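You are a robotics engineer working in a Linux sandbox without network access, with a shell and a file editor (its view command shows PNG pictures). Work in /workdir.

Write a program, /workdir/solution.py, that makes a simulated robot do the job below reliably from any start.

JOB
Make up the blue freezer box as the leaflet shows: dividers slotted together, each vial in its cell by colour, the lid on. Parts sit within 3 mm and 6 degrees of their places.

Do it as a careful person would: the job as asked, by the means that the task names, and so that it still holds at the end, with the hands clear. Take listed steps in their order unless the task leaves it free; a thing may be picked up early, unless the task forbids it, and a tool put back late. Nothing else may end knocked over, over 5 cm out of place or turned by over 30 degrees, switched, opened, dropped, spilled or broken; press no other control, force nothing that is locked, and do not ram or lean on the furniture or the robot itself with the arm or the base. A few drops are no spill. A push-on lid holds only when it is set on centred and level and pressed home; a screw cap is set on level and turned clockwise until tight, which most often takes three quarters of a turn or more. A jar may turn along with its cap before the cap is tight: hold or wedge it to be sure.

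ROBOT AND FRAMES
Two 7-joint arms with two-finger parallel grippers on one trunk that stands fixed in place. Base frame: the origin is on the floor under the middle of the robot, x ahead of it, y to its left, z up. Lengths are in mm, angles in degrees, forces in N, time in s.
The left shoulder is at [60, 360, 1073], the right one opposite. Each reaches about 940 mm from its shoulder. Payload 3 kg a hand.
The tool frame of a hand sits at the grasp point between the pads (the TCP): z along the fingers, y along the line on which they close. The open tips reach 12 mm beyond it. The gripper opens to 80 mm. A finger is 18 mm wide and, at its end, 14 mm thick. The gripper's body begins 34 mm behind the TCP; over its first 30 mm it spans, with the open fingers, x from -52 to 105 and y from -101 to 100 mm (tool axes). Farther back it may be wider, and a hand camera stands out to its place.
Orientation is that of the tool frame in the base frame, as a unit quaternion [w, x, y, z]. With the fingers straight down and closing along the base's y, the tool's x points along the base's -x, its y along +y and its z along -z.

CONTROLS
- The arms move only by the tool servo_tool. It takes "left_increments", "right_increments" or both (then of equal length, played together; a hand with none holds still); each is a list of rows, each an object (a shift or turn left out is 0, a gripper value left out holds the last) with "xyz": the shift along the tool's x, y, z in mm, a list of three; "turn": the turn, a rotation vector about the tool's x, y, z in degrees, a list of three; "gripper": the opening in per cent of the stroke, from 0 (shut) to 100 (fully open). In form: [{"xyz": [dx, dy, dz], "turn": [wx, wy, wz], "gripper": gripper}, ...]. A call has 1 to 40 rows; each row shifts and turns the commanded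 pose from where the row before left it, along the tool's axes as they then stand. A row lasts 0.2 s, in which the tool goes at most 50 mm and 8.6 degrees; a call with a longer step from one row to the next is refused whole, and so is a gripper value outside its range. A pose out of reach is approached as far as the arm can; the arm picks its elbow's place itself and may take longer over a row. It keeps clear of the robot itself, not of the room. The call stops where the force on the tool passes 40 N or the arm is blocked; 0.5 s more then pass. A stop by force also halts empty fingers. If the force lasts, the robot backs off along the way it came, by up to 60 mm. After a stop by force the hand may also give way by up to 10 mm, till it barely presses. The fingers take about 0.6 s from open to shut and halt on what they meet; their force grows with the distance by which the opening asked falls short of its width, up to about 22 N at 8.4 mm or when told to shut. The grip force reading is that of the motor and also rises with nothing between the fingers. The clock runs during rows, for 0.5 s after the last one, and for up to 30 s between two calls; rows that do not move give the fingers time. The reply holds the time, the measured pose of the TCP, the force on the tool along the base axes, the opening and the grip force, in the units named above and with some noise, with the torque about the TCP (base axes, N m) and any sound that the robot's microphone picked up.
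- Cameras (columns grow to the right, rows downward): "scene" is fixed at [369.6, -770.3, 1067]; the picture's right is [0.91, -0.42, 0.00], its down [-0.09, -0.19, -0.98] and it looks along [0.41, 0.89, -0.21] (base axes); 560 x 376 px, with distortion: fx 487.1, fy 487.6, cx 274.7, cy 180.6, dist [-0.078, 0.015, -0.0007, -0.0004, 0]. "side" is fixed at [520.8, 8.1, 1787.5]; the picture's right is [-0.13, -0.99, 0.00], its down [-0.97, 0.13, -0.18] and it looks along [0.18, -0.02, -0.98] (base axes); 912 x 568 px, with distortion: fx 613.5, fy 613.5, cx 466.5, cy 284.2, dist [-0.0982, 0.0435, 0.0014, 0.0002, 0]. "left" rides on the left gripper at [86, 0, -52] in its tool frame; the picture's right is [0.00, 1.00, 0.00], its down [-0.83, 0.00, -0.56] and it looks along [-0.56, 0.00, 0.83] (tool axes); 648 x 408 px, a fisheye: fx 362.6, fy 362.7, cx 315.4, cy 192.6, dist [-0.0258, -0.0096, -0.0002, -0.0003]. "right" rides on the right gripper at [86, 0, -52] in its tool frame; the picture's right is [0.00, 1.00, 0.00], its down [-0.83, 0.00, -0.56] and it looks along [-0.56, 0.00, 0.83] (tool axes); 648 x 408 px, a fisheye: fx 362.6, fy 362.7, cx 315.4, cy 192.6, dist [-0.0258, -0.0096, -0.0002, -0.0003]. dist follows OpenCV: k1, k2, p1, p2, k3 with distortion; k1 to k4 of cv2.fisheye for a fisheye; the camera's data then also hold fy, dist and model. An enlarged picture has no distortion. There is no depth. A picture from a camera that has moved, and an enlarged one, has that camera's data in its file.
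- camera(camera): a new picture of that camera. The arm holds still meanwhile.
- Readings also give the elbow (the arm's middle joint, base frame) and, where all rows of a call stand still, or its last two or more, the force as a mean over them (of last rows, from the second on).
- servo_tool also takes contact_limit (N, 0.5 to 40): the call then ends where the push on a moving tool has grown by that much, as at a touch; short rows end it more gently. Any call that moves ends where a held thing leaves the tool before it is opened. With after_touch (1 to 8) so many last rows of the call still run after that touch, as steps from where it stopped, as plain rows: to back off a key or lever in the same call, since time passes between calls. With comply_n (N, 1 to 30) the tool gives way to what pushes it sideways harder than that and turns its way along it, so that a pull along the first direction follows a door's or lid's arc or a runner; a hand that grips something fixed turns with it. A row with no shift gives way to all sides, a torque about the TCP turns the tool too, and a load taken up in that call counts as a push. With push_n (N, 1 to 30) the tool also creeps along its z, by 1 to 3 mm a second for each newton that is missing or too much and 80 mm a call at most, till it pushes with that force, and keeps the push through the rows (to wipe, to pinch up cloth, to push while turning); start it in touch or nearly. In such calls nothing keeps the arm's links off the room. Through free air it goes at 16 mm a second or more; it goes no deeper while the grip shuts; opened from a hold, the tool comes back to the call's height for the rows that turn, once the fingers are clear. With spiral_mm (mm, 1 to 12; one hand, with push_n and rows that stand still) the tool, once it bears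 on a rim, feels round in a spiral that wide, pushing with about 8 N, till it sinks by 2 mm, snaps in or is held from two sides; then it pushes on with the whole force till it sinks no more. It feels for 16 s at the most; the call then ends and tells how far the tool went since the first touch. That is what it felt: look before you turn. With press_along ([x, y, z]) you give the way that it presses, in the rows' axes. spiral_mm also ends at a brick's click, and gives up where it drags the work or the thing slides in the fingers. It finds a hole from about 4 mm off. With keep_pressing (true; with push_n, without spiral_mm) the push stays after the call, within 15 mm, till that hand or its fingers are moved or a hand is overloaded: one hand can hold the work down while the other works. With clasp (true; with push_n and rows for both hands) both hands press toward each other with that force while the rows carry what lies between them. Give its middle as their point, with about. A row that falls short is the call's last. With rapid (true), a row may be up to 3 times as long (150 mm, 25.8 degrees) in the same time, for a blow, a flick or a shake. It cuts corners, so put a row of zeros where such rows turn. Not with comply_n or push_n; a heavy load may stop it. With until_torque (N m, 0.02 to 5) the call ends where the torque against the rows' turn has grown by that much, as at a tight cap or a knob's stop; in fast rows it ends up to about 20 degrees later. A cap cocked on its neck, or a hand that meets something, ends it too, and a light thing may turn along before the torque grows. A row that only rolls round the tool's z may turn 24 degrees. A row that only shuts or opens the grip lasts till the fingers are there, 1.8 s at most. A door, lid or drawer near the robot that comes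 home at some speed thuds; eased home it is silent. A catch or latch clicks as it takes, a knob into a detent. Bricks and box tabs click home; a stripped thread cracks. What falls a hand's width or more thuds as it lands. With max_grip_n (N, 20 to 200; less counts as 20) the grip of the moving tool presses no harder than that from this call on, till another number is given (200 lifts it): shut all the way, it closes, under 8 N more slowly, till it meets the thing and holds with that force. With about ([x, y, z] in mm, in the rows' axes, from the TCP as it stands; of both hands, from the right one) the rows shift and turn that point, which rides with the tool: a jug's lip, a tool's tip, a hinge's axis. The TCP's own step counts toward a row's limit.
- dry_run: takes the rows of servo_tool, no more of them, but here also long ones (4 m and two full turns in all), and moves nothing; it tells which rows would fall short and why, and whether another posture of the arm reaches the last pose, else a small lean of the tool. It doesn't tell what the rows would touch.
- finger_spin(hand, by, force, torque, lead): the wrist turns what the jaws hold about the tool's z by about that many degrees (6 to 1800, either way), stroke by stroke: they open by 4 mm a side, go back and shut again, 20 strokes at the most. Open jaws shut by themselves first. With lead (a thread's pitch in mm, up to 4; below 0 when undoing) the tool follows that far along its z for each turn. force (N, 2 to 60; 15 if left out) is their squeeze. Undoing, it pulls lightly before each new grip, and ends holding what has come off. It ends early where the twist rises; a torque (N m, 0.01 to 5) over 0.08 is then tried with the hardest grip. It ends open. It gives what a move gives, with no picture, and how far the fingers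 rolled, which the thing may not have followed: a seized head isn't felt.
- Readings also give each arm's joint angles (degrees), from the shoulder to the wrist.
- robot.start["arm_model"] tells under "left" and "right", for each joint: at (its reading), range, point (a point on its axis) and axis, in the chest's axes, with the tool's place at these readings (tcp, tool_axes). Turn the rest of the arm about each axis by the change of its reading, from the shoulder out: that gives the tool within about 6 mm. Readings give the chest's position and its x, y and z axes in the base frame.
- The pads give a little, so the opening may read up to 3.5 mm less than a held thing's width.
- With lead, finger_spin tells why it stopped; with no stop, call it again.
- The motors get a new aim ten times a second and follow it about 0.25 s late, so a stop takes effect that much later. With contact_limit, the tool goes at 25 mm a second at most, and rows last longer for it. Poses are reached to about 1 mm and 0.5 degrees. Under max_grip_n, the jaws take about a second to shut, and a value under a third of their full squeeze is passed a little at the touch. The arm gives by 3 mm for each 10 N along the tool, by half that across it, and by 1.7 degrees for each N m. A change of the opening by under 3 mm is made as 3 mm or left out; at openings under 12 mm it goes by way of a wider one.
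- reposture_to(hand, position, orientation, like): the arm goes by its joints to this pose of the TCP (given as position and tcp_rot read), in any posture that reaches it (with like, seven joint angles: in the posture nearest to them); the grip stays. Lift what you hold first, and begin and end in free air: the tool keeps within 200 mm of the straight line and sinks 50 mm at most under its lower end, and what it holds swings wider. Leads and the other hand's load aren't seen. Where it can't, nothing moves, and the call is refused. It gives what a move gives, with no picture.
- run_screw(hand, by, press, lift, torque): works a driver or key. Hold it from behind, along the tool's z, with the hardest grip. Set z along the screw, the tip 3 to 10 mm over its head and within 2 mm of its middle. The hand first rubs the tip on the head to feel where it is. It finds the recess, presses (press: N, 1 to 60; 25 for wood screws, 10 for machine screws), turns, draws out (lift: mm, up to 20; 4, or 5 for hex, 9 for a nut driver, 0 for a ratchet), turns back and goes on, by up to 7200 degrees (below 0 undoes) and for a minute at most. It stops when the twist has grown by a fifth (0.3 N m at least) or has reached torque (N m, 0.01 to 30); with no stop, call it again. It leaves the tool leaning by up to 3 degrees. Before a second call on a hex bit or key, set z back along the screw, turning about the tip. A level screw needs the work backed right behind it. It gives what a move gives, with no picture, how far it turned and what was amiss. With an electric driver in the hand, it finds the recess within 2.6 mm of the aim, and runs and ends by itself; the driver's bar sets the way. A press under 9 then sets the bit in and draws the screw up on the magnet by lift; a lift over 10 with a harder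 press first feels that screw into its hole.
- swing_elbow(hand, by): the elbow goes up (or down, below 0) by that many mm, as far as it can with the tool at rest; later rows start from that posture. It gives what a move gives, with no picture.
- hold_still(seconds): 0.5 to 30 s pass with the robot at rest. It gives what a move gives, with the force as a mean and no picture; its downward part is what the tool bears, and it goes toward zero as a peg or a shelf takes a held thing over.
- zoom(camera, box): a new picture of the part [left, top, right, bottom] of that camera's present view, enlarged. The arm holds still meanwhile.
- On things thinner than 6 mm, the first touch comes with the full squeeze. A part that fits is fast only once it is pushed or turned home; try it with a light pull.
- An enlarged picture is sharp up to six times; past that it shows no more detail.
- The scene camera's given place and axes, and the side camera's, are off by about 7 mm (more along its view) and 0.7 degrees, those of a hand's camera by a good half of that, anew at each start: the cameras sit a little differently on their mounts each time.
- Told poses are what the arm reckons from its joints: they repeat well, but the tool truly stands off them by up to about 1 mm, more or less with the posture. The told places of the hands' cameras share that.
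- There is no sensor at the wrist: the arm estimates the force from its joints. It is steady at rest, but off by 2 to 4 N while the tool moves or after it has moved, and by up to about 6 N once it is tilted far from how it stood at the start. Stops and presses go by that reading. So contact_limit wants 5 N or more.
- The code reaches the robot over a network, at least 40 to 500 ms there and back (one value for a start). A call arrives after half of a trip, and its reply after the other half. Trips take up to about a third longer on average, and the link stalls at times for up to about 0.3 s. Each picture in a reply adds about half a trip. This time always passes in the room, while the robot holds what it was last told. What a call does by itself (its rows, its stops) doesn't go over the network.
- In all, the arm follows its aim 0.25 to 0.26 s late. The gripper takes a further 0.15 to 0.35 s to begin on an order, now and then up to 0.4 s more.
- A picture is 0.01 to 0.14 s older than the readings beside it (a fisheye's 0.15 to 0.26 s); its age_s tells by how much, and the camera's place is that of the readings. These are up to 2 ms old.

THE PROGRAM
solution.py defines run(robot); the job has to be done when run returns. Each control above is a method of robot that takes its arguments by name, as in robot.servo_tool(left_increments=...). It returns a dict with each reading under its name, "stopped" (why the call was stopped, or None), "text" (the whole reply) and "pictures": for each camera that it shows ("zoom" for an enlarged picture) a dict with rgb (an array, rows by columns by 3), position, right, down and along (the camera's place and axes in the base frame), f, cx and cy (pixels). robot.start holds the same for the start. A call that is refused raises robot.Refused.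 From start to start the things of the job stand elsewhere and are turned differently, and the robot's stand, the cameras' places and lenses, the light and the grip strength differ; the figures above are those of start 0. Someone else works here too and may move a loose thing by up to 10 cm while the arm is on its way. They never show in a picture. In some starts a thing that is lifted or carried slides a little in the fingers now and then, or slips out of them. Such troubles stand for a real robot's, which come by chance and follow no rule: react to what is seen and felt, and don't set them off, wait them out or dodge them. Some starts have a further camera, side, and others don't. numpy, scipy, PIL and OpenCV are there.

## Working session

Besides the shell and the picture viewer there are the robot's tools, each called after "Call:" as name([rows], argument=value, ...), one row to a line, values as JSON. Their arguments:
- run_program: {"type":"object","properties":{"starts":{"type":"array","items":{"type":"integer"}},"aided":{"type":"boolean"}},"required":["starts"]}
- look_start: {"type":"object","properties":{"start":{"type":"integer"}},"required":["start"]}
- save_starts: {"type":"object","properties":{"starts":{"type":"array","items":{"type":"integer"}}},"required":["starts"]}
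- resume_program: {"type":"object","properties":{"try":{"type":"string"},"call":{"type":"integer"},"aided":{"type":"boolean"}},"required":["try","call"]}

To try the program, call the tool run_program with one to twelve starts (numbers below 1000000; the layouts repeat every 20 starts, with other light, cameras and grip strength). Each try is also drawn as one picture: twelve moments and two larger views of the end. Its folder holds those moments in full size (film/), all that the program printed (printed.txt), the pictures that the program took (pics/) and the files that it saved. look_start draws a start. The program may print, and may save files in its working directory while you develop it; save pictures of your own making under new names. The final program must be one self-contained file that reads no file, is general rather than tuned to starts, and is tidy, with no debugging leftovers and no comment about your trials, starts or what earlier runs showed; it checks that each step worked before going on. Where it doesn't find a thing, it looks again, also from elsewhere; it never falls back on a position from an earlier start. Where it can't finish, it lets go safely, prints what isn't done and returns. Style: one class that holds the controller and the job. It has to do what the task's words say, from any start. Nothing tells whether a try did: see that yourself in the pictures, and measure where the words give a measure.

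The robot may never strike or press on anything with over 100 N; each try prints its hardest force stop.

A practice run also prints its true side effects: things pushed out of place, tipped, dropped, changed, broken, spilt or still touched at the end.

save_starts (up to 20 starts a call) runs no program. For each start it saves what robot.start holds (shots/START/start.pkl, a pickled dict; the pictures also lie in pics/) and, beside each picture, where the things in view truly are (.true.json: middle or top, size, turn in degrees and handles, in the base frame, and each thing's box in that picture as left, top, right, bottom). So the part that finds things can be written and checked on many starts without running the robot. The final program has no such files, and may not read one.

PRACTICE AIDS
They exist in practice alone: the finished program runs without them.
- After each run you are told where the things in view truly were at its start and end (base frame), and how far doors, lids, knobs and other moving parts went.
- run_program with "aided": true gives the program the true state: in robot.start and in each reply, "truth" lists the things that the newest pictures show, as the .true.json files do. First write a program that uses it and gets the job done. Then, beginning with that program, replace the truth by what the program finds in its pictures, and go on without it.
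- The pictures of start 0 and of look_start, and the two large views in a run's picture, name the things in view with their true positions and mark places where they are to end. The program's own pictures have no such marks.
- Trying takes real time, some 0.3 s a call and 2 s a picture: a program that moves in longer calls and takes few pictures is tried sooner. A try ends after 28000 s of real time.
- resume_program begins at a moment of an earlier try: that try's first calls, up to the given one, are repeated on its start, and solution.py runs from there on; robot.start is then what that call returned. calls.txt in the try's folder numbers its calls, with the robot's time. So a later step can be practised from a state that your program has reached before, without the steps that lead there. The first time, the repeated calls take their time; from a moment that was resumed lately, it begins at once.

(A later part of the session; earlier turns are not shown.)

Call:
run_program(starts=[341,344,349,352,354,358,343,346,348,351,356,357], aided=true)

```text
start 341: the program ran to its end; ended at 1172 s after 780 calls; force stops 0; side effects: none; picture: runs/034_start341/film.png
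truly, at the start (base frame, mm): long divider middle [616.0, 288.0, 770.0], turned -85.0 degrees; long divider middle [654.0, 291.0, 770.0], turned -85.0 degrees; short divider middle [530.0, 325.0, 770.0], turned -85.0 degrees; short divider middle [538.0, 236.0, 770.0], turned -85.0 degrees; short divider middle [570.0, 329.0, 770.0], turned -85.0 degrees; short divider middle [578.0, 239.0, 770.0], turned -85.0 degrees; red vial middle [546.0, -88.0, 781.0], turned -95.0 degrees; yellow vial middle [543.0, -128.0, 781.0], turned -95.0 degrees; purple vial middle [539.0, -167.0, 781.0], turned -95.0 degrees; green vial middle [535.0, -207.0, 781.0], turned -95.0 degrees; purple vial middle [582.0, -111.0, 781.0], turned -95.0 degrees; red vial middle [579.0, -151.0, 781.0], turned -95.0 degrees; yellow vial middle [494.0, -188.0, 771.0], turned 150.0 degrees; box lid middle [658.0, -158.0, 783.0], turned -95.0 degrees; vial board middle [607.0, -154.0, 755.0], turned -95.0 degrees; divider board middle [584.0, 285.0, 751.0], turned -85.0 degrees
truly, at the end (base frame, mm): long divider middle [628.0, 50.0, 782.0], turned -90.0 degrees; long divider middle [607.0, 50.0, 782.0], turned -90.0 degrees; short divider middle [617.0, 39.0, 782.0], turned 0.0 degrees; short divider middle [617.0, 61.0, 782.0], turned 180.0 degrees; short divider middle [617.0, 84.0, 782.0], turned 180.0 degrees; short divider middle [617.0, 17.0, 782.0], turned 0.0 degrees; red vial middle [597.0, 27.0, 793.0], turned 68.0 degrees; yellow vial middle [617.0, 6.0, 793.0], turned -93.0 degrees; purple vial middle [639.0, 28.0, 793.0], turned -78.0 degrees; green vial middle [617.0, 50.0, 793.0], turned -46.0 degrees; purple vial middle [595.0, 73.0, 793.0], turned -30.0 degrees; red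 vial middle [639.0, 72.0, 793.0], turned -85.0 degrees; yellow vial middle [618.0, 95.0, 793.0], turned 169.0 degrees; box lid middle [743.0, -171.0, 773.0], turned 125.0 degrees; divider board middle [584.0, 284.0, 751.0], turned -85.0 degrees; vial board middle [607.0, -154.0, 755.0], turned -95.0 degrees
INJECT short divider
Trying again: the short divider slipped from the fingers.
INJECT short divider
Trying again: the short divider slipped from the fingers.
INJECT vial
Trying again: the red vial slipped from the fingers.
INJECT lid
Trying again: the lid slipped from the fingers.
Giving up: no lid is to be seen.
Not in place: lid.
real 2116 cpu 255 sim 1172.2

start 344: the program ran to its end; ended at 973 s after 674 calls; force stops 0; side effects: none; picture: runs/034_start344/film.png
truly, at the start (base frame, mm): long divider middle [680.0, 352.0, 770.0], turned -76.0 degrees; long divider middle [717.0, 362.0, 770.0], turned -76.0 degrees; short divider middle [590.0, 376.0, 770.0], turned -76.0 degrees; short divider middle [612.0, 289.0, 770.0], turned -76.0 degrees; short divider middle [629.0, 386.0, 770.0], turned -76.0 degrees; short divider middle [651.0, 298.0, 770.0], turned -76.0 degrees; red vial middle [607.0, -28.0, 771.0], turned 126.0 degrees; yellow vial middle [582.0, -110.0, 781.0], turned -90.0 degrees; purple vial middle [582.0, -150.0, 781.0], turned -90.0 degrees; green vial middle [517.0, -186.0, 748.0], turned 89.0 degrees; purple vial middle [620.0, -90.0, 781.0], turned -90.0 degrees; red vial middle [620.0, -130.0, 781.0], turned -90.0 degrees; yellow vial middle [620.0, -170.0, 781.0], turned -90.0 degrees; box lid middle [685.0, -114.0, 783.0], turned -90.0 degrees; divider board middle [649.0, 345.0, 751.0], turned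 -76.0 degrees; freezer box middle [668.0, 100.0, 775.0], turned -90.0 degrees
truly, at the end (base frame, mm): long divider middle [679.0, 101.0, 782.0], turned -90.0 degrees; long divider middle [657.0, 101.0, 782.0], turned -90.0 degrees; short divider middle [668.0, 67.0, 782.0], turned 0.0 degrees; short divider middle [668.0, 112.0, 782.0], turned 0.0 degrees; short divider middle [668.0, 134.0, 782.0], turned 0.0 degrees; short divider middle [668.0, 90.0, 782.0], turned 0.0 degrees; red vial middle [691.0, 122.0, 793.0], turned 142.0 degrees; yellow vial middle [668.0, 145.0, 793.0], turned -98.0 degrees; purple vial middle [691.0, 78.0, 793.0], turned -82.0 degrees; green vial middle [667.0, 101.0, 793.0], turned -34.0 degrees; purple vial middle [646.0, 123.0, 793.0], turned -57.0 degrees; red vial middle [646.0, 79.0, 793.0], turned -32.0 degrees; yellow vial middle [669.0, 56.0, 793.0], turned -103.0 degrees; box lid middle [667.0, 101.0, 811.0], turned -90.0 degrees; divider board middle [649.0, 345.0, 751.0], turned -76.0 degrees
Trying again: the short divider slipped from the fingers.
INJECT vial
Trying again: the red vial slipped from the fingers.
INJECT lid
Trying again: the lid slipped from the fingers.
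Trying again: the box is not where it was.
The freezer box is made up.
real 1970 cpu 275 sim 973.0

start 349: the program ran to its end; ended at 1157 s after 670 calls; force stops 0; side effects: none; picture: runs/034_start349/film.png
truly, at the start (base frame, mm): long divider middle [721.0, 188.0, 770.0], turned -77.0 degrees; long divider middle [758.0, 197.0, 770.0], turned -77.0 degrees; short divider middle [631.0, 212.0, 770.0], turned -77.0 degrees; short divider middle [652.0, 125.0, 770.0], turned -77.0 degrees; short divider middle [670.0, 222.0, 770.0], turned -77.0 degrees; short divider middle [691.0, 134.0, 770.0], turned -77.0 degrees; red vial middle [632.0, -220.0, 781.0], turned -90.0 degrees; yellow vial middle [632.0, -260.0, 781.0], turned -90.0 degrees; purple vial middle [632.0, -300.0, 781.0], turned -90.0 degrees; green vial middle [567.0, -323.0, 748.0], turned -14.0 degrees; purple vial middle [630.0, -184.0, 771.0], turned -137.0 degrees; red vial middle [670.0, -280.0, 781.0], turned -90.0 degrees; yellow vial middle [670.0, -320.0, 781.0], turned -90.0 degrees; box lid middle [750.0, -255.0, 783.0], turned -76.0 degrees; divider board middle [690.0, 180.0, 751.0], turned -77.0 degrees; vial board middle [698.0, -280.0, 755.0], turned -90.0 degrees
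truly, at the end (base frame, mm): long divider middle [707.0, -49.0, 782.0], turned 90.0 degrees; long divider middle [730.0, -49.0, 782.0], turned -90.0 degrees; short divider middle [718.0, -83.0, 782.0], turned -180.0 degrees; short divider middle [719.0, -60.0, 782.0], turned -179.0 degrees; short divider middle [719.0, -16.0, 782.0], turned 0.0 degrees; short divider middle [719.0, -38.0, 782.0], turned 0.0 degrees; red vial middle [740.0, -27.0, 793.0], turned -114.0 degrees; yellow vial middle [719.0, -94.0, 793.0], turned -19.0 degrees; purple vial middle [696.0, -28.0, 793.0], turned -99.0 degrees; green vial middle [719.0, -48.0, 793.0], turned -178.0 degrees; purple vial middle [741.0, -71.0, 793.0], turned -122.0 degrees; red vial middle [697.0, -72.0, 793.0], turned -1.0 degrees; yellow vial middle [717.0, -4.0, 793.0], turned -80.0 degrees; box lid middle [719.0, -49.0, 811.0], turned 90.0 degrees; vial board middle [698.0, -280.0, 755.0], turned -90.0 degrees
INJECT long divider
Trying again: the long divider slipped from the fingers.
INJECT short divider
Trying again: the short divider slipped from the fingers.
INJECT lid
Trying again: the lid slipped from the fingers.
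The freezer box is made up.
real 1835 cpu 104 sim 1156.8

start 352: the program ran to its end; ended at 1486 s after 851 calls; force stops 1, the hardest at 40 N; side effects: none; picture: runs/034_start352/film.png
truly, at the start (base frame, mm): long divider middle [780.0, 385.0, 770.0], turned -90.0 degrees; long divider middle [818.0, 385.0, 770.0], turned -90.0 degrees; short divider middle [698.0, 430.0, 770.0], turned -90.0 degrees; short divider middle [698.0, 340.0, 770.0], turned -90.0 degrees; short divider middle [738.0, 430.0, 770.0], turned -90.0 degrees; short divider middle [738.0, 340.0, 770.0], turned -90.0 degrees; red vial middle [682.0, -20.0, 781.0], turned -90.0 degrees; yellow vial middle [682.0, -60.0, 781.0], turned -90.0 degrees; purple vial middle [682.0, -100.0, 781.0], turned -90.0 degrees; green vial middle [682.0, -140.0, 781.0], turned -90.0 degrees; purple vial middle [744.0, 23.0, 771.0], turned -131.0 degrees; red vial middle [720.0, -80.0, 781.0], turned -90.0 degrees; yellow vial middle [720.0, -120.0, 781.0], turned -90.0 degrees; box lid middle [800.0, -80.0, 783.0], turned -90.0 degrees; divider board middle [748.0, 385.0, 751.0], turned -90.0 degrees; vial board middle [748.0, -80.0, 755.0], turned -90.0 degrees
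truly, at the end (base frame, mm): long divider middle [780.0, 151.0, 782.0], turned 90.0 degrees; long divider middle [757.0, 150.0, 782.0], turned 90.0 degrees; short divider middle [769.0, 139.0, 782.0], turned 0.0 degrees; short divider middle [769.0, 184.0, 782.0], turned 0.0 degrees; short divider middle [768.0, 162.0, 782.0], turned -180.0 degrees; short divider middle [769.0, 117.0, 782.0], turned 0.0 degrees; red vial middle [746.0, 128.0, 793.0], turned 169.0 degrees; yellow vial middle [769.0, 196.0, 793.0], turned -78.0 degrees; purple vial middle [746.0, 172.0, 793.0], turned -58.0 degrees; green vial middle [769.0, 151.0, 793.0], turned -102.0 degrees; purple vial middle [792.0, 129.0, 793.0], turned -127.0 degrees; red vial middle [791.0, 173.0, 793.0], turned -29.0 degrees; yellow vial middle [768.0, 106.0, 793.0], turned -34.0 degrees; box lid middle [769.0, 150.0, 811.0], turned 90.0 degrees
 short divider
Trying again: the short divider slipped from the fingers.
INJECT short divider
Trying again: the short divider slipped from the fingers.
INJECT vial
Trying again: the red vial slipped from the fingers.
INJECT vial
Trying again: the green vial slipped from the fingers.
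Trying again: the fingers did not get hold of the red vial.
The freezer box is made up.
real 2658 cpu 462 sim 1485.9

start 354: the program ran to its end; ended at 1183 s after 692 calls; force stops 0; side effects: none; picture: runs/034_start354/film.png
truly, at the start (base frame, mm): long divider middle [701.0, 236.0, 770.0], turned -80.0 degrees; long divider middle [739.0, 242.0, 770.0], turned -80.0 degrees; short divider middle [613.0, 265.0, 770.0], turned -80.0 degrees; short divider middle [629.0, 177.0, 770.0], turned -80.0 degrees; short divider middle [652.0, 272.0, 770.0], turned -80.0 degrees; short divider middle [668.0, 184.0, 770.0], turned -80.0 degrees; red vial middle [649.0, -128.0, 771.0], turned -141.0 degrees; yellow vial middle [630.0, -208.0, 781.0], turned -92.0 degrees; purple vial middle [629.0, -248.0, 781.0], turned -92.0 degrees; green vial middle [653.0, -345.0, 748.0], turned 174.0 degrees; purple vial middle [669.0, -189.0, 781.0], turned -92.0 degrees; red vial middle [667.0, -229.0, 781.0], turned -92.0 degrees; yellow vial middle [600.0, -305.0, 781.0], turned -45.0 degrees; box lid middle [750.0, -219.0, 783.0], turned 75.0 degrees; vial board middle [695.0, -230.0, 755.0], turned -92.0 degrees; divider board middle [670.0, 230.0, 751.0], turned -80.0 degrees
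truly, at the end (base frame, mm): long divider middle [730.0, 1.0, 782.0], turned -90.0 degrees; long divider middle [708.0, 1.0, 782.0], turned -90.0 degrees; short divider middle [719.0, 12.0, 782.0], turned 0.0 degrees; short divider middle [719.0, -10.0, 782.0], turned 0.0 degrees; short divider middle [719.0, 35.0, 782.0], turned 0.0 degrees; short divider middle [719.0, -33.0, 782.0], turned 0.0 degrees; red vial middle [740.0, 23.0, 793.0], turned -125.0 degrees; yellow vial middle [718.0, 47.0, 793.0], turned -67.0 degrees; purple vial middle [697.0, 24.0, 793.0], turned -11.0 degrees; green vial middle [718.0, 1.0, 793.0], turned -169.0 degrees; purple vial middle [741.0, -21.0, 793.0], turned -105.0 degrees; red vial middle [696.0, -20.0, 793.0], turned -102.0 degrees; yellow vial middle [720.0, -43.0, 793.0], turned -27.0 degrees; box lid middle [719.0, 1.0, 811.0], turned 90.0 degrees; divider board middle [670.0, 230.0, 751.0], turned -80.0 degrees; vial board middle [695.0, -230.0, 755.0], turned -92.0 degrees
INJECT short divider
Trying again: the short divider slipped from the fingers.
INJECT short divider
Trying again: the short divider slipped from the fingers.
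INJECT short divider
Trying again: the short divider slipped from the fingers.
The freezer box is made up.
real 1894 cpu 121 sim 1182.9

start 358: the program ran to its end; ended at 1087 s after 673 calls; force stops 0; side effects: none; picture: runs/034_start358/film.png
truly, at the start (base frame, mm): long divider middle [832.0, 295.0, 770.0], turned -62.0 degrees; long divider middle [865.0, 313.0, 770.0], turned -62.0 degrees; short divider middle [738.0, 297.0, 770.0], turned -62.0 degrees; short divider middle [780.0, 217.0, 770.0], turned -62.0 degrees; short divider middle [774.0, 316.0, 770.0], turned -62.0 degrees; short divider middle [816.0, 236.0, 770.0], turned -62.0 degrees; red vial middle [732.0, -120.0, 781.0], turned -90.0 degrees; yellow vial middle [732.0, -160.0, 781.0], turned -90.0 degrees; purple vial middle [732.0, -200.0, 781.0], turned -90.0 degrees; green vial middle [688.0, -222.0, 771.0], turned 8.0 degrees; purple vial middle [770.0, -140.0, 781.0], turned -90.0 degrees; red vial middle [770.0, -180.0, 781.0], turned -90.0 degrees; yellow vial middle [770.0, -220.0, 781.0], turned -90.0 degrees; box lid middle [861.0, -162.0, 783.0], turned -81.0 degrees; vial board middle [798.0, -180.0, 755.0], turned -90.0 degrees
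truly, at the end (base frame, mm): long divider middle [829.0, 50.0, 782.0], turned -90.0 degrees; long divider middle [806.0, 50.0, 782.0], turned -90.0 degrees; short divider middle [818.0, 17.0, 782.0], turned -180.0 degrees; short divider middle [817.0, 39.0, 782.0], turned 0.0 degrees; short divider middle [818.0, 84.0, 782.0], turned -180.0 degrees; short divider middle [818.0, 62.0, 782.0], turned 0.0 degrees; red vial middle [840.0, 73.0, 793.0], turned -48.0 degrees; yellow vial middle [818.0, 96.0, 793.0], turned 23.0 degrees; purple vial middle [841.0, 28.0, 793.0], turned -117.0 degrees; green vial middle [818.0, 50.0, 793.0], turned 54.0 degrees; purple vial middle [795.0, 73.0, 793.0], turned -64.0 degrees; red vial middle [796.0, 28.0, 793.0], turned -105.0 degrees; yellow vial middle [819.0, 6.0, 793.0], turned -124.0 degrees; box lid middle [818.0, 50.0, 811.0], turned -90.0 degrees
INJECT short divider
Trying again: the short divider slipped from the fingers.
INJECT short divider
Trying again: the short divider slipped from the fingers.
INJECT vial
Trying again: the yellow vial slipped from the fingers.
The freezer box is made up.
real 1890 cpu 107 sim 1086.9

start 343: the program ran to its end; ended at 1132 s after 734 calls; force stops 0; side effects: none; picture: runs/034_start343/film.png
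truly, at the start (base frame, mm): long divider middle [815.0, 204.0, 770.0], turned -74.0 degrees; long divider middle [852.0, 214.0, 770.0], turned -74.0 degrees; short divider middle [724.0, 225.0, 770.0], turned -74.0 degrees; short divider middle [748.0, 138.0, 770.0], turned -74.0 degrees; short divider middle [762.0, 236.0, 770.0], turned -74.0 degrees; short divider middle [787.0, 149.0, 770.0], turned -74.0 degrees; red vial middle [732.0, -220.0, 781.0], turned -90.0 degrees; yellow vial middle [732.0, -260.0, 781.0], turned -90.0 degrees; purple vial middle [732.0, -300.0, 781.0], turned -90.0 degrees; green vial middle [689.0, -350.0, 771.0], turned 121.0 degrees; purple vial middle [730.0, -180.0, 771.0], turned -129.0 degrees; red vial middle [770.0, -280.0, 781.0], turned -90.0 degrees; yellow vial middle [752.0, -374.0, 771.0], turned 96.0 degrees; box lid middle [850.0, -280.0, 783.0], turned -90.0 degrees; divider board middle [784.0, 195.0, 751.0], turned -74.0 degrees; freezer box middle [818.0, -50.0, 775.0], turned -90.0 degrees
truly, at the end (base frame, mm): long divider middle [830.0, -49.0, 782.0], turned -90.0 degrees; long divider middle [807.0, -49.0, 782.0], turned -90.0 degrees; short divider middle [819.0, -60.0, 782.0], turned 0.0 degrees; short divider middle [818.0, -38.0, 782.0], turned 0.0 degrees; short divider middle [819.0, -16.0, 782.0], turned -180.0 degrees; short divider middle [819.0, -83.0, 782.0], turned 0.0 degrees; red vial middle [796.0, -71.0, 793.0], turned -105.0 degrees; yellow vial middle [819.0, -92.0, 793.0], turned -122.0 degrees; purple vial middle [841.0, -71.0, 793.0], turned -75.0 degrees; green vial middle [819.0, -49.0, 793.0], turned 126.0 degrees; purple vial middle [797.0, -26.0, 793.0], turned 178.0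 degrees; red vial middle [841.0, -27.0, 793.0], turned -69.0 degrees; yellow vial middle [819.0, -4.0, 793.0], turned 79.0 degrees; box lid middle [819.0, -48.0, 811.0], turned -90.0 degrees
INJECT short divider
Trying again: the short divider slipped from the fingers.
INJECT vial
Trying again: the purple vial slipped from the fingers.
INJECT vial
Trying again: the yellow vial slipped from the fingers.
Trying again: the lid is not where it was.
The freezer box is made up.
real 1975 cpu 111 sim 1131.6

start 346: the program ran to its end; ended at 2367 s after 1285 calls; force stops 0; side effects: none; picture: runs/034_start346/film.png
truly, at the start (base frame, mm): long divider middle [661.0, 241.0, 770.0], turned -82.0 degrees; long divider middle [699.0, 246.0, 770.0], turned -82.0 degrees; short divider middle [573.0, 274.0, 770.0], turned -82.0 degrees; short divider middle [586.0, 185.0, 770.0], turned -82.0 degrees; short divider middle [613.0, 279.0, 770.0], turned -82.0 degrees; short divider middle [626.0, 190.0, 770.0], turned -82.0 degrees; red vial middle [643.0, -119.0, 753.0], turned 31.0 degrees; yellow vial middle [598.0, -208.0, 781.0], turned -93.0 degrees; purple vial middle [596.0, -248.0, 781.0], turned -93.0 degrees; green vial middle [594.0, -288.0, 781.0], turned -93.0 degrees; purple vial middle [637.0, -190.0, 781.0], turned -93.0 degrees; red vial middle [635.0, -230.0, 781.0], turned -93.0 degrees; yellow vial middle [524.0, -251.0, 748.0], turned 90.0 degrees; box lid middle [715.0, -234.0, 783.0], turned -93.0 degrees; divider board middle [629.0, 236.0, 751.0], turned -82.0 degrees; vial board middle [663.0, -232.0, 755.0], turned -93.0 degrees
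truly, at the end (base frame, mm): long divider middle [679.0, 0.0, 782.0], turned 90.0 degrees; long divider middle [656.0, 0.0, 782.0], turned -90.0 degrees; short divider middle [667.0, 12.0, 782.0], turned 0.0 degrees; short divider middle [667.0, -33.0, 782.0], turned -180.0 degrees; short divider middle [667.0, 34.0, 782.0], turned 0.0 degrees; short divider middle [667.0, -11.0, 782.0], turned 0.0 degrees; red vial middle [556.0, 0.0, 748.0], turned 44.0 degrees; yellow vial middle [667.0, 46.0, 793.0], turned -166.0 degrees; purple vial middle [596.0, -248.0, 781.0], turned -93.0 degrees; green vial middle [668.0, 0.0, 793.0], turned -54.0 degrees; purple vial middle [690.0, -22.0, 793.0], turned -84.0 degrees; red vial middle [689.0, 24.0, 793.0], turned -133.0 degrees; yellow vial middle [667.0, -44.0, 793.0], turned 35.0 degrees; box lid middle [715.0, -234.0, 783.0], turned -93.0 degrees; divider board middle [630.0, 236.0, 751.0], turned -82.0 degrees; vial board middle [663.0, -232.0, 755.0], turned -93.0 degrees
.
INJECT short divider
Trying again: the short divider slipped from the fingers.
Trying again: the short divider slipped from the fingers.
Trying again: the short divider slipped from the fingers.
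INJECT short divider
Trying again: the short divider slipped from the fingers.
Giving up: no yellow vial is to be seen.
Not in place: yellow vial, purple vial, red vial, lid.
real 3667 cpu 435 sim 2367.1

start 348: the program ran to its end; ended at 1177 s after 684 calls; force stops 1, the hardest at 40 N; side effects: none; picture: runs/034_start348/film.png
truly, at the start (base frame, mm): long divider middle [750.0, 200.0, 770.0], turned -72.0 degrees; long divider middle [786.0, 212.0, 770.0], turned -72.0 degrees; short divider middle [658.0, 218.0, 770.0], turned -72.0 degrees; short divider middle [685.0, 132.0, 770.0], turned -72.0 degrees; short divider middle [696.0, 230.0, 770.0], turned -72.0 degrees; short divider middle [723.0, 145.0, 770.0], turned -72.0 degrees; red vial middle [682.0, -220.0, 781.0], turned -90.0 degrees; yellow vial middle [682.0, -260.0, 781.0], turned -90.0 degrees; purple vial middle [682.0, -300.0, 781.0], turned -90.0 degrees; green vial middle [682.0, -340.0, 781.0], turned -90.0 degrees; purple vial middle [681.0, -180.0, 771.0], turned -127.0 degrees; red vial middle [720.0, -280.0, 781.0], turned -90.0 degrees; yellow vial middle [720.0, -320.0, 781.0], turned -90.0 degrees; box lid middle [800.0, -280.0, 783.0], turned -90.0 degrees; vial board middle [748.0, -280.0, 755.0], turned -90.0 degrees; freezer box middle [768.0, -50.0, 775.0], turned -90.0 degrees
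truly, at the end (base frame, mm): long divider middle [780.0, -49.0, 782.0], turned -90.0 degrees; long divider middle [757.0, -49.0, 782.0], turned -90.0 degrees; short divider middle [768.0, -16.0, 782.0], turned 180.0 degrees; short divider middle [769.0, -60.0, 782.0], turned 0.0 degrees; short divider middle [768.0, -83.0, 782.0], turned 0.0 degrees; short divider middle [769.0, -38.0, 782.0], turned -180.0 degrees; red vial middle [747.0, -72.0, 793.0], turned -97.0 degrees; yellow vial middle [768.0, -94.0, 793.0], turned -62.0 degrees; purple vial middle [791.0, -72.0, 793.0], turned -129.0 degrees; green vial middle [768.0, -50.0, 793.0], turned -96.0 degrees; purple vial middle [746.0, -27.0, 793.0], turned 124.0 degrees; red vial middle [791.0, -27.0, 793.0], turned 14.0 degrees; yellow vial middle [769.0, -4.0, 793.0], turned -108.0 degrees; box lid middle [769.0, -49.0, 811.0], turned -90.0 degrees
INJECT short divider
Trying again: the short divider slipped from the fingers.
INJECT short divider
Trying again: the short divider slipped from the fingers.
Trying again: the short divider is not where it was.
INJECT vial
Trying again: the red vial slipped from the fingers.
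The freezer box is made up.
real 2073 cpu 233 sim 1176.5

start 351: the program ran to its end; ended at 1289 s after 759 calls; force stops 0; side effects: none; picture: runs/034_start351/film.png
truly, at the start (base frame, mm): long divider middle [773.0, 358.0, 770.0], turned -75.0 degrees; long divider middle [810.0, 368.0, 770.0], turned -75.0 degrees; short divider middle [682.0, 380.0, 770.0], turned -75.0 degrees; short divider middle [706.0, 293.0, 770.0], turned -75.0 degrees; short divider middle [721.0, 390.0, 770.0], turned -75.0 degrees; short divider middle [744.0, 303.0, 770.0], turned -75.0 degrees; red vial middle [699.0, -9.0, 748.0], turned 174.0 degrees; yellow vial middle [686.0, -109.0, 781.0], turned -98.0 degrees; purple vial middle [680.0, -148.0, 781.0], turned -98.0 degrees; green vial middle [649.0, -198.0, 781.0], turned -163.0 degrees; purple vial middle [727.0, -94.0, 781.0], turned -98.0 degrees; red vial middle [721.0, -134.0, 781.0], turned -98.0 degrees; yellow vial middle [731.0, -253.0, 748.0], turned 172.0 degrees; box lid middle [811.0, -104.0, 783.0], turned 67.0 degrees; divider board middle [742.0, 349.0, 751.0], turned -75.0 degrees; freezer box middle [768.0, 100.0, 775.0], turned -90.0 degrees
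truly, at the end (base frame, mm): long divider middle [779.0, 100.0, 782.0], turned -90.0 degrees; long divider middle [757.0, 100.0, 782.0], turned -90.0 degrees; short divider middle [768.0, 66.0, 782.0], turned 0.0 degrees; short divider middle [768.0, 89.0, 782.0], turned 0.0 degrees; short divider middle [768.0, 133.0, 782.0], turned 0.0 degrees; short divider middle [768.0, 111.0, 782.0], turned 0.0 degrees; red vial middle [745.0, 77.0, 793.0], turned 123.0 degrees; yellow vial middle [768.0, 144.0, 793.0], turned -56.0 degrees; purple vial middle [746.0, 123.0, 793.0], turned -152.0 degrees; green vial middle [768.0, 99.0, 793.0], turned 101.0 degrees; purple vial middle [792.0, 77.0, 793.0], turned -91.0 degrees; red vial middle [790.0, 122.0, 793.0], turned -43.0 degrees; yellow vial middle [769.0, 54.0, 793.0], turned -10.0 degrees; box lid middle [769.0, 99.0, 811.0], turned -90.0 degrees
hort divider
Trying again: the short divider slipped from the fingers.
INJECT short divider
Trying again: the short divider slipped from the fingers.
INJECT vial
Trying again: the purple vial slipped from the fingers.
INJECT vial
Trying again: the green vial slipped from the fingers.
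INJECT lid
Trying again: the lid slipped from the fingers.
The freezer box is made up.
real 2397 cpu 401 sim 1288.9

start 356: the program ran to its end; ended at 852 s after 516 calls; force stops 0; side effects: none; picture: runs/034_start356/film.png
truly, at the start (base frame, mm): long divider middle [613.0, 302.0, 770.0], turned -86.0 degrees; long divider middle [651.0, 305.0, 770.0], turned -86.0 degrees; short divider middle [529.0, 342.0, 770.0], turned -86.0 degrees; short divider middle [535.0, 252.0, 770.0], turned -86.0 degrees; short divider middle [569.0, 345.0, 770.0], turned -86.0 degrees; short divider middle [575.0, 255.0, 770.0], turned -86.0 degrees; red vial middle [534.0, -87.0, 771.0], turned 112.0 degrees; yellow vial middle [542.0, -162.0, 781.0], turned -72.0 degrees; purple vial middle [555.0, -200.0, 781.0], turned -72.0 degrees; green vial middle [542.0, -248.0, 781.0], turned 107.0 degrees; purple vial middle [572.0, -131.0, 781.0], turned -72.0 degrees; red vial middle [585.0, -169.0, 781.0], turned -72.0 degrees; yellow vial middle [597.0, -207.0, 781.0], turned -72.0 degrees; box lid middle [661.0, -143.0, 783.0], turned -72.0 degrees; vial board middle [611.0, -160.0, 755.0], turned -72.0 degrees; freezer box middle [618.0, 50.0, 775.0], turned -90.0 degrees
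truly, at the end (base frame, mm): long divider middle [629.0, 51.0, 782.0], turned -90.0 degrees; long divider middle [607.0, 51.0, 782.0], turned -90.0 degrees; short divider middle [618.0, 17.0, 782.0], turned 0.0 degrees; short divider middle [618.0, 40.0, 782.0], turned 0.0 degrees; short divider middle [618.0, 84.0, 782.0], turned 0.0 degrees; short divider middle [618.0, 62.0, 782.0], turned 0.0 degrees; red vial middle [639.0, 74.0, 793.0], turned 127.0 degrees; yellow vial middle [617.0, 95.0, 793.0], turned -61.0 degrees; purple vial middle [596.0, 73.0, 793.0], turned 5.0 degrees; green vial middle [618.0, 51.0, 793.0], turned -169.0 degrees; purple vial middle [640.0, 28.0, 793.0], turned -102.0 degrees; red vial middle [596.0, 29.0, 793.0], turned -26.0 degrees; yellow vial middle [618.0, 6.0, 793.0], turned -19.0 degrees; box lid middle [619.0, 51.0, 811.0], turned -90.0 degrees; divider board middle [581.0, 300.0, 751.0], turned -86.0 degrees; vial board middle [611.0, -160.0, 755.0], turned -72.0 degrees
INJECT lid
Trying again: the lid slipped from the fingers.
The freezer box is made up.
real 1390 cpu 51 sim 852.1

start 357: the program ran to its end; ended at 536 s after 288 calls; force stops 0; side effects: none; picture: runs/034_start357/film.png
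truly, at the start (base frame, mm): long divider middle [718.0, 347.0, 770.0], turned -76.0 degrees; long divider middle [754.0, 357.0, 770.0], turned -76.0 degrees; short divider middle [627.0, 371.0, 770.0], turned -76.0 degrees; short divider middle [649.0, 283.0, 770.0], turned -76.0 degrees; short divider middle [666.0, 380.0, 770.0], turned -76.0 degrees; short divider middle [688.0, 293.0, 770.0], turned -76.0 degrees; red vial middle [643.0, -26.0, 771.0], turned 166.0 degrees; yellow vial middle [632.0, -110.0, 781.0], turned -90.0 degrees; purple vial middle [632.0, -150.0, 781.0], turned -90.0 degrees; green vial middle [632.0, -190.0, 781.0], turned -90.0 degrees; purple vial middle [670.0, -90.0, 781.0], turned -90.0 degrees; red vial middle [670.0, -130.0, 781.0], turned -90.0 degrees; yellow vial middle [564.0, -179.0, 748.0], turned -101.0 degrees; box lid middle [750.0, -130.0, 783.0], turned -90.0 degrees; vial board middle [698.0, -130.0, 755.0], turned -90.0 degrees; divider board middle [687.0, 339.0, 751.0], turned -76.0 degrees
truly, at the end (base frame, mm): long divider middle [735.0, 230.0, 767.0], turned -77.0 degrees; long divider middle [729.0, 100.0, 782.0], turned -90.0 degrees; short divider middle [627.0, 371.0, 770.0], turned -76.0 degrees; short divider middle [649.0, 283.0, 770.0], turned -76.0 degrees; short divider middle [666.0, 380.0, 770.0], turned -76.0 degrees; short divider middle [688.0, 293.0, 770.0], turned -76.0 degrees; red vial middle [643.0, -26.0, 771.0], turned 166.0 degrees; yellow vial middle [632.0, -110.0, 781.0], turned -90.0 degrees; purple vial middle [632.0, -150.0, 781.0], turned -90.0 degrees; green vial middle [632.0, -190.0, 781.0], turned -90.0 degrees; purple vial middle [670.0, -90.0, 781.0], turned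 -90.0 degrees; red vial middle [670.0, -130.0, 781.0], turned -90.0 degrees; yellow vial middle [564.0, -179.0, 748.0], turned -101.0 degrees; box lid middle [750.0, -130.0, 783.0], turned -90.0 degrees; divider board middle [687.0, 339.0, 751.0], turned -76.0 degrees
INJECT long divider
Trying again: the long divider slipped from the fingers.
Giving up: no long divider is to be seen.
Not in place: long divider, short divider, short divider, short divider, short divider, red vial, purple vial, green vial, yellow vial, yellow vial, purple vial, red vial, lid.
real 854 cpu 126 sim 535.9
```

```bash
cd /workdir; f=runs/034_start346/log.txt; grep -n -E "^(Trying|Giving|INJECT)" $f | cut -c1-100 | head -40; grep -n "fit set_in" $f | cut -c1-150
```

```text
121:INJECT long divider
122:Trying again: the long divider slipped from the fingers.
272:Trying again: the long divider sticks above its seat.
370:Trying again: the long divider sticks above its seat.
484:Trying again: the long divider sticks above its seat.
538:Trying again: the long divider is not where it was.
613:Trying again: the fingers did not get hold of the long divider.
766:INJECT short divider
767:Trying again: the short divider slipped from the fingers.
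909:INJECT short divider
910:Trying again: the short divider slipped from the fingers.
986:Trying again: the short divider slipped from the fingers.
1062:Trying again: the short divider slipped from the fingers.
1386:INJECT short divider
1387:Trying again: the short divider slipped from the fingers.
1909:Giving up: no yellow vial is to be seen.
718:   [475] fit set_in  long divider n=2 q=0.87 at [678.56   0.78 762.38] yaw -90.0 lean 0.3 d [-0.11 -0.12  0.14] [-0.27  0.04  0.02]
751:   [506] fit set_in  long divider n=2 q=0.89 at [655.52   0.51 762.43] yaw -90.2 lean 0.8 d [ 0.36 -0.55 -0.11] [-0.79  0.   -0.08]
857:   [571] fit set_in  short divider n=2 q=0.91 at [667.45 -10.19 762.17] yaw -0.5 lean 0.4 d [-0.16  0.09 -0.  ] [-0.17 -0.39 -0.5 ]
895:   [608] fit set_in  short divider n=2 q=0.95 at [666.78  12.03 762.32] yaw 0.1 lean 0.4 d [-0.45  0.12 -0.07] [ 0.42 -0.13  0.21]
1151:   [784] fit set_in  short divider n=2 q=0.90 at [667.15 -31.41 761.7 ] yaw -0.2 lean 0.6 d [-0.15  0.11  0.  ] [ 0.55 -0.15 -0.16]
1565:   [950] fit set_in  short divider n=2 q=0.93 at [667.17  35.08 762.5 ] yaw -0.2 lean 0.8 d [-0.38  0.45 -0.05] [ 0.82 -0.05 -0.02]
1615:   [999] fit set_in red vial n=2 q=0.68 at [689.96  22.82 761.46] yaw 29.9 lean 0.7 d [-0.14  1.05 -0.58] [-0.64  0.17 -0.  ]
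1647:   [1029] fit set_in purple vial n=2 q=0.67 at [690.29 -22.34 761.78] yaw 29.9 lean 0.5 d [ 0.03 -0.01 -0.66] [-0.46 -0.05 -0.  ]
1679:   [1059] fit set_in green vial n=2 q=0.81 at [667.3    1.31 762.43] yaw 89.9 lean 2.2 d [-1.   -0.48  0.07] [ 0.79 -2.04 -0.  ]
1712:   [1090] fit set_in yellow vial n=2 q=0.62 at [667.11  46.69 762.43] yaw -30.1 lean 1.0 d [-1.54  0.27  0.28] [ 0.51 -0.84 -0.  ]
1744:   [1120] fit set_in yellow vial n=2 q=0.54 at [665.49 -44.09 761.93] yaw 179.9 lean 0.6 d [ 1.42 -0.6  -0.3 ] [ 0.36 -0.42 -0.  ]
```

```bash
cd /workdir && f=runs/034_start346/log.txt; sed -n 1712,1800p $f | grep -E "fit (set_in|take_stock|fit_vial|follow_box|measure)|UNKNOWN" | cut -c1-150 | head -50; echo; sed -n 200,275p $f | grep -v find_stray | cut -c1-170
```

```text
   [1090] fit set_in yellow vial n=2 q=0.62 at [667.11  46.69 762.43] yaw -30.1 lean 1.0 d [-1.54  0.27  0.28] [ 0.51 -0.84 -0.  ]
   [1106] fit follow_box  box n=2 q=0.76 at [667.37   0.74 762.19] yaw -90.0 lean 0.0 d [-0.07  0.07  0.05] [-0.    0.    0.07]
   [1106] fit measure_load yellow vial n=2 q=0.61 at [668.43 -43.28 843.34] yaw 179.8 lean 0.3 d [-1.43 -0.28  0.01] [ 0.19 -0.2  -0.  ]
   [1110] fit follow_box  box n=2 q=0.71 at [667.4    0.95 762.37] yaw -90.0 lean 0.0 d [-0.21  0.03  0.18] [-0.  0.  0.]
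   [1110] fit measure_load yellow vial n=2 q=0.67 at [667.24 -43.99 810.99] yaw 179.8 lean 0.8 d [ 0.16 -0.41 -0.45] [ 0.54 -0.03 -0.  ]
   [1120] fit follow_box  box n=2 q=0.70 at [667.36   0.66 762.24] yaw -90.1 lean 0.0 d [ 0.29 -0.04 -0.13] [-0.   -0.   -0.03]
   [1120] fit set_in yellow vial n=2 q=0.54 at [665.49 -44.09 761.93] yaw 179.9 lean 0.6 d [ 1.42 -0.6  -0.3 ] [ 0.36 -0.42 -0.  ]
   [1134] fit follow_box  box n=4 q=0.71 at [667.32   0.75 762.2 ] yaw -90.0 lean 0.0 d [-0.1  -0.04 -0.03] [-0.    0.    0.02]
   [1134] fit follow_box  box n=4 q=0.58 at [667.27  13.53 762.21] yaw -89.9 lean 0.1 d [ 0.06 -0.16 -0.03] [-0. -0. -0.]
   [1134] fit take_stock  vial board n=4 q=0.75 at [ 661.7  -232.8   739.54] yaw -93.4 lean 0.0 d [ 0.81 -0.78 -0.09] [ 0.   -0.02 -0.25]
   [1134] fit take_stock red vial n=4 q=0.72 at [576.46 -21.85 747.26] yaw -45.0 lean 90.0 d [-0.76 -0.8   0.34] [-0.09  0.03  0.  ]
   [1134] fit take_stock purple vial n=4 q=0.78 at [ 593.93 -249.97  749.67] yaw -0.0 lean 0.6 d [ 0.22  0.12 -0.23] [-0.14  0.43  0.  ]
   [1134] fit take_stock blue lid n=4 q=0.70 at [ 714.09 -235.71  749.96] yaw 86.6 lean 0.1 d [-0.83  2.17  0.41] [0.3  0.28 0.3 ]
   [1134] UNKNOWN yellow vial at (667.0, -44.0, 793.0) tilt 180 off 32
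   [1147] fit follow_box  box n=4 q=0.67 at [667.14   0.94 762.22] yaw -89.9 lean 0.0 d [-0.19 -0.18  0.02] [-0.    0.    0.11]
   [1147] fit follow_box  box n=4 q=0.67 at [667.13   0.9  762.2 ] yaw -89.9 lean 0.2 d [ 0.16  0.03 -0.01] [-0.  0.  0.]
   [1147] fit take_stock red vial n=4 q=0.69 at [576.12 -22.07 747.81] yaw 135.1 lean 90.5 d [ 0.09 -0.72  0.09] [ 0.34 -0.48 -0.  ]
   [1147] fit take_stock blue lid n=4 q=0.64 at [ 714.08 -236.42  749.88] yaw 86.7 lean 0.6 d [-0.19  0.02 -0.17] [-0.11  0.51  0.04]
   [1147] UNKNOWN yellow vial at (667.0, -44.0, 793.0) tilt 180 off 32
   [1160] fit follow_box  box n=4 q=0.75 at [667.41   2.03 762.12] yaw -90.1 lean 0.0 d [-1.14  0.28 -0.07] [ 0.   -0.   -0.14]
   [1160] fit follow_box  box n=4 q=0.75 at [667.4    2.03 762.14] yaw -90.1 lean 0.1 d [ 0.42 -0.71 -0.06] [ 0.   -0.    0.11]
   [1160] fit take_stock  vial board n=4 q=0.71 at [ 661.83 -231.81  739.5 ] yaw -93.3 lean 0.0 d [-1.    0.06 -0.04] [0.01 0.01 0.13]
   [1160] fit take_stock purple vial n=4 q=0.75 at [ 594.87 -248.88  749.54] yaw 0.0 lean 0.6 d [ 0.56  1.42 -0.12] [-0.34 -0.39 -0.  ]
   [1160] fit take_stock blue lid n=4 q=0.70 at [ 715.48 -234.57  748.97] yaw 86.6 lean 0.5 d [ 1.09 -0.92 -0.83] [-0.31 -0.74 -0.1 ]
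   [1160] UNKNOWN yellow vial at (667.0, -44.0, 793.0) tilt 180 off 33
   [1173] fit follow_box  box n=4 q=0.71 at [668.23   0.83 762.12] yaw -90.0 lean 0.0 d [ 1.19  0.82 -0.02] [-0.    0.    0.18]
   [1173] fit follow_box  box n=4 q=0.71 at [668.12   0.84 762.1 ] yaw -90.0 lean 0.1 d [-0.05 -0.11 -0.03] [-0.    0.    0.03]
   [1173] fit take_stock red vial n=4 q=0.69 at [577.42 -21.8  747.79] yaw 134.9 lean 90.2 d [ 0.18  0.86 -0.74] [ 0.26  0.21 -0.  ]
   [1173] fit take_stock purple vial n=4 q=0.78 at [ 595.17 -250.79  749.87] yaw 0.0 lean 0.7 d [ 0.32 -1.89  0.31] [-0.03  0.01 -0.  ]
   [1173] UNKNOWN yellow vial at (667.0, -44.0, 793.0) tilt 180 off 33

   [113] t=221.5 servo left [698.4, 248.0, 820.1] w 1.4 F [1.1, 0.5, -0.9]  
   [114] t=223.2 servo left [698.2, 248.1, 879.6] w 1.4 F [1.8, -0.3, -0.2]  
   [115] t=226.8 servo left [678.6, -0.4, 879.8] w 1.4 F [0.0, -0.4, 1.2]  
   [116] t=228.0 servo left [679.0, -0.5, 856.0] w 1.4 F [-1.0, -0.9, -0.4]  
   [119] fit follow_box  box n=2 q=0.75 at [667.97   0.41 762.19] yaw -90.0 lean 0.0 d [-0.69  0.1   0.44] [-0.01  0.    0.07]
   [119] fit look_at_box  box n=1 q=0.73 at [667.86   0.74 762.59] yaw -90.1 lean 0.0 d [-0.33 -0.12  0.41] [-0.   -0.   -0.03]
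   [119] fit look_at_box  box n=1 q=0.88 at [668.4    0.69 761.9 ] yaw -90.1 lean 0.0 d [-0.27  0.44 -0.29] [-0.03  0.03 -0.04]
   [119] fit measure_load  long divider n=2 q=0.81 at [679.07  -1.88 815.8 ] yaw -90.2 lean 0.1 d [ 1.81 -0.17  0.02] [-0.    0.11  0.  ]
   [120] t=232.2 servo left [678.8, 2.0, 840.8] w 1.4 F [1.3, -0.7, 0.5] {'contact_limit': 12} 
   [123] fit follow_box  box n=2 q=0.72 at [667.99   0.15 762.43] yaw -90.2 lean 0.0 d [0.26 0.02 0.24] [-0.    0.   -0.13]
   [123] fit look_at_box  box n=1 q=0.74 at [668.11   0.63 763.05] yaw -90.1 lean 0.0 d [-0.48  0.12  0.62] [-0.   -0.    0.01]
   [123] fit look_at_box  box n=1 q=0.84 at [668.22   0.36 762.2 ] yaw -90.1 lean 0.0 d [-0.21  0.22 -0.22] [0.01 0.01 0.  ]
   [123] fit measure_load  long divider n=2 q=0.83 at [679.03   0.37 801.09] yaw -90.2 lean 0.1 d [ 0.08  0.11 -0.12] [-0.    0.17 -0.  ]
   [124] t=236.2 servo left [679.1, 1.6, 838.7] w 1.4 F [-0.4, 0.6, 0.5] {'contact_limit': 10} 
   [125] t=237.4 servo left [679.4, 1.5, 836.1] w 1.4 F [-0.6, 1.1, 0.6] {'contact_limit': 10} 
   [126] t=238.6 servo left [679.5, 1.1, 834.1] w 1.4 F [-0.5, 0.1, 1.2] {'contact_limit': 10} 
   [127] t=240.4 servo left [679.7, 1.2, 832.7] w 1.4 F [2.2, -0.8, 0.5] {'contact_limit': 10} stopped in row 5 (left hand): the force on the tool changed by as much as w
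   [129] t=243.2 servo left [680.0, 1.0, 833.2] w 1.4 F [-0.7, -0.3, 4.9]  
   [130] t=244.5 servo left [678.9, 0.5, 832.7] w 1.4 F [-1.3, -3.0, 5.1]  
   [131] t=245.8 servo left [680.5, 0.3, 832.5] w 1.4 F [0.0, -2.2, 6.4]  
   [132] t=247.0 servo left [677.7, 0.9, 833.0] w 1.4 F [1.7, -1.0, 4.8]  
   [133] t=248.3 servo left [679.0, -0.7, 832.5] w 1.4 F [0.3, 2.5, 4.2]  
   [134] t=249.5 servo left [679.2, 3.0, 833.2] w 1.4 F [-0.4, 0.3, 3.2]  
   [135] t=250.7 servo left [678.8, 3.9, 840.3] w 1.4 F [-0.9, -0.4, 0.2]  
   [136] t=251.8 servo left [678.7, 2.1, 840.7] w 1.4 F [-0.3, -1.8, 0.3]  
   [139] fit follow_box  box n=2 q=0.76 at [667.98   0.78 762.5 ] yaw -90.1 lean 0.0 d [-0.63 -0.01  0.08] [-0.    0.    0.03]
   [139] fit look_at_box  box n=1 q=0.75 at [668.01   1.36 762.76] yaw -90.1 lean 0.0 d [-0.57  0.02  0.25] [ 0. -0. -0.]
   [139] fit look_at_box  box n=1 q=0.84 at [668.23   0.97 762.27] yaw -90.1 lean 0.0 d [-0.18  0.24 -0.23] [ 0.01  0.01 -0.01]
   [139] fit measure_load  long divider n=2 q=0.82 at [678.69   1.02 800.81] yaw -90.3 lean 1.1 d [ 0.03 -0.12  0.01] [-0.    1.13  0.01]
   [140] t=255.6 servo left [679.7, 3.0, 837.5] w 1.4 F [0.4, -0.1, -1.0] {'contact_limit': 13} 
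   [141] t=256.8 servo left [678.7, 2.8, 835.2] w 1.4 F [0.1, -0.8, -2.2] {'contact_limit': 13} 
   [142] t=258.0 servo left [679.8, 2.4, 834.1] w 1.4 F [1.3, -0.6, 1.4] {'contact_limit': 13} 
   [143] t=259.9 servo left [680.4, 1.7, 833.2] w 1.4 F [1.6, -1.2, 1.6] {'contact_limit': 13} stopped in row 5 (left hand): the force on the tool changed by as much as w
   [145] t=262.6 servo left [680.7, 1.8, 833.6] w 1.4 F [1.0, -2.6, 4.3]  
   [146] t=263.9 servo left [679.6, 1.3, 833.4] w 1.4 F [-0.4, -3.7, 5.5]  
   [147] t=265.2 servo left [682.2, 1.0, 833.1] w 1.4 F [0.5, -3.7, 7.4]  
   [148] t=266.4 servo left [678.5, 1.8, 833.2] w 1.4 F [2.2, -3.6, 6.6]  
   [149] t=267.6 servo left [680.1, -0.1, 832.6] w 1.4 F [-0.1, -1.2, 6.8]  
   [150] t=268.8 servo left [680.0, 3.7, 833.5] w 1.4 F [1.7, -1.7, 5.7]  
   [151] t=270.0 servo left [679.3, 4.6, 840.1] w 1.4 F [1.0, -1.4, -0.6]  
   [152] t=271.0 servo left [679.9, 3.7, 840.0] w 1.4 F [0.3, -0.2, -1.4]  
   [155] fit follow_box  box n=2 q=0.76 at [668.08   0.78 762.52] yaw -90.1 lean 0.0 d [0.01 0.09 0.01] [ 0.    0.01 -0.01]
   [155] fit look_at_box  box n=1 q=0.77 at [668.13   1.63 762.82] yaw -90.1 lean 0.0 d [-0.86  0.05  0.3 ] [ 0.   -0.    0.01]
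   [155] fit look_at_box  box n=1 q=0.86 at [668.17   0.89 762.4 ] yaw -90.1 lean 0.0 d [-0.1   0.09 -0.12] [ 0.01  0.02 -0.  ]
   [155] fit measure_load  long divider n=2 q=0.79 at [679.85   2.22 800.29] yaw -90.2 lean 0.7 d [ 0.05 -0.04  0.16] [-0.   0.4  0. ]
   [156] t=275.0 servo left [678.9, 3.2, 837.4] w 1.4 F [0.7, -0.9, -1.9] {'contact_limit': 13} 
   [157] t=276.2 servo left [678.7, 2.9, 834.5] w 1.4 F [-0.1, 0.7, -0.7] {'contact_limit': 13} 
   [158] t=277.4 servo left [678.9, 2.5, 834.0] w 1.4 F [-0.4, 0.2, 2.2] {'contact_limit': 13} 
   [159] t=279.3 servo left [679.3, 2.2, 833.1] w 1.4 F [-0.5, -1.0, 2.0] {'contact_limit': 13} stopped in row 5 (left hand): the force on the tool changed by as much as 
   [161] t=282.1 servo left [679.1, 3.6, 832.9] w 1.4 F [-0.8, -0.7, 5.2]  
   [162] t=283.3 servo left [678.3, 3.5, 832.6] w 1.4 F [-1.1, -1.6, 6.8]  
   [163] t=284.5 servo left [680.5, 3.4, 832.6] w 1.4 F [-1.2, -1.2, 7.4]  
   [164] t=285.7 servo left [677.6, 3.9, 833.0] w 1.4 F [1.4, -1.2, 7.5]  
   [165] t=286.9 servo left [678.7, 2.0, 832.7] w 1.4 F [0.8, 1.2, 8.9]  
   [166] t=288.1 servo left [678.4, 4.6, 832.9] w 1.4 F [0.2, -0.6, 6.9]  
   [167] t=289.4 servo left [678.2, 5.2, 839.4] w 1.4 F [0.8, 0.6, 0.0]  
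   [168] t=290.4 servo left [679.1, 3.3, 839.5] w 1.4 F [-0.2, 0.8, 0.4]  
   [171] fit follow_box  box n=2 q=0.79 at [668.23   0.81 762.5 ] yaw -90.2 lean 0.0 d [-0.04  0.15 -0.02] [ 0.    0.01 -0.02]
   [171] fit look_at_box  box n=1 q=0.78 at [668.3    1.11 762.8 ] yaw -90.1 lean 0.0 d [-0.3   0.07  0.3 ] [0.   0.   0.01]
   [171] fit look_at_box  box n=1 q=0.85 at [668.35   0.94 762.35] yaw -90.2 lean 0.0 d [-0.12  0.12 -0.15] [ 0.    0.02 -0.  ]
   [171] fit measure_load  long divider n=2 q=0.81 at [679.22   2.11 799.97] yaw -90.1 lean 1.3 d [ 0.01  0.01 -0.06] [-0.    1.37  0.  ]
   [172] t=294.4 servo left [679.2, 3.5, 837.5] w 1.4 F [0.7, -0.6, -1.0] {'contact_limit': 16} 
   [173] t=295.6 servo left [679.7, 2.5, 834.7] w 1.4 F [1.1, 0.5, 1.0] {'contact_limit': 16} 
   [174] t=296.9 servo left [679.7, 2.5, 834.1] w 1.4 F [0.6, -1.7, 4.3] {'contact_limit': 16} 
   [175] t=298.9 servo left [680.2, 2.4, 833.4] w 1.4 F [-1.7, -1.2, 4.7] {'contact_limit': 16} stopped in row 6 (left hand): the force on the tool changed by as much as 
   [177] t=301.6 servo left [680.1, 2.4, 833.8] w 1.4 F [1.7, -2.9, 7.4]  
   [178] t=302.8 servo left [679.5, 2.2, 833.5] w 1.4 F [1.5, -2.2, 4.7]  
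   [179] t=304.0 servo left [681.0, 2.3, 833.5] w 1.4 F [-0.5, -3.3, 5.6]  
   [180] t=305.2 servo left [677.9, 2.4, 833.5] w 1.4 F [2.7, -3.6, 4.6]  
   [181] t=306.5 servo left [679.4, 1.0, 832.9] w 1.4 F [1.8, -0.4, 4.4]  
   [182] t=307.7 servo left [679.6, 4.3, 833.7] w 1.4 F [0.1, -3.3, 5.7]  
   [183] t=308.9 servo left [679.0, 4.9, 839.7] w 1.4 F [-0.6, -1.0, -0.4]  
Trying again: the long divider sticks above its seat.
   [184] t=310.4 repos right [543.5, -148.8, 1007.8] w 80.0 F [0.9, 1.2, -2.8]  
   [185] t=312.8 repos right [692.3, -125.8, 1020.6] w 80.0 F [-1.1, 0.2, -1.3]  
   [186] t=314.0 repos right [692.6, -124.9, 971.0] w 80.0 F [0.9, -0.4, 0.6]  
```

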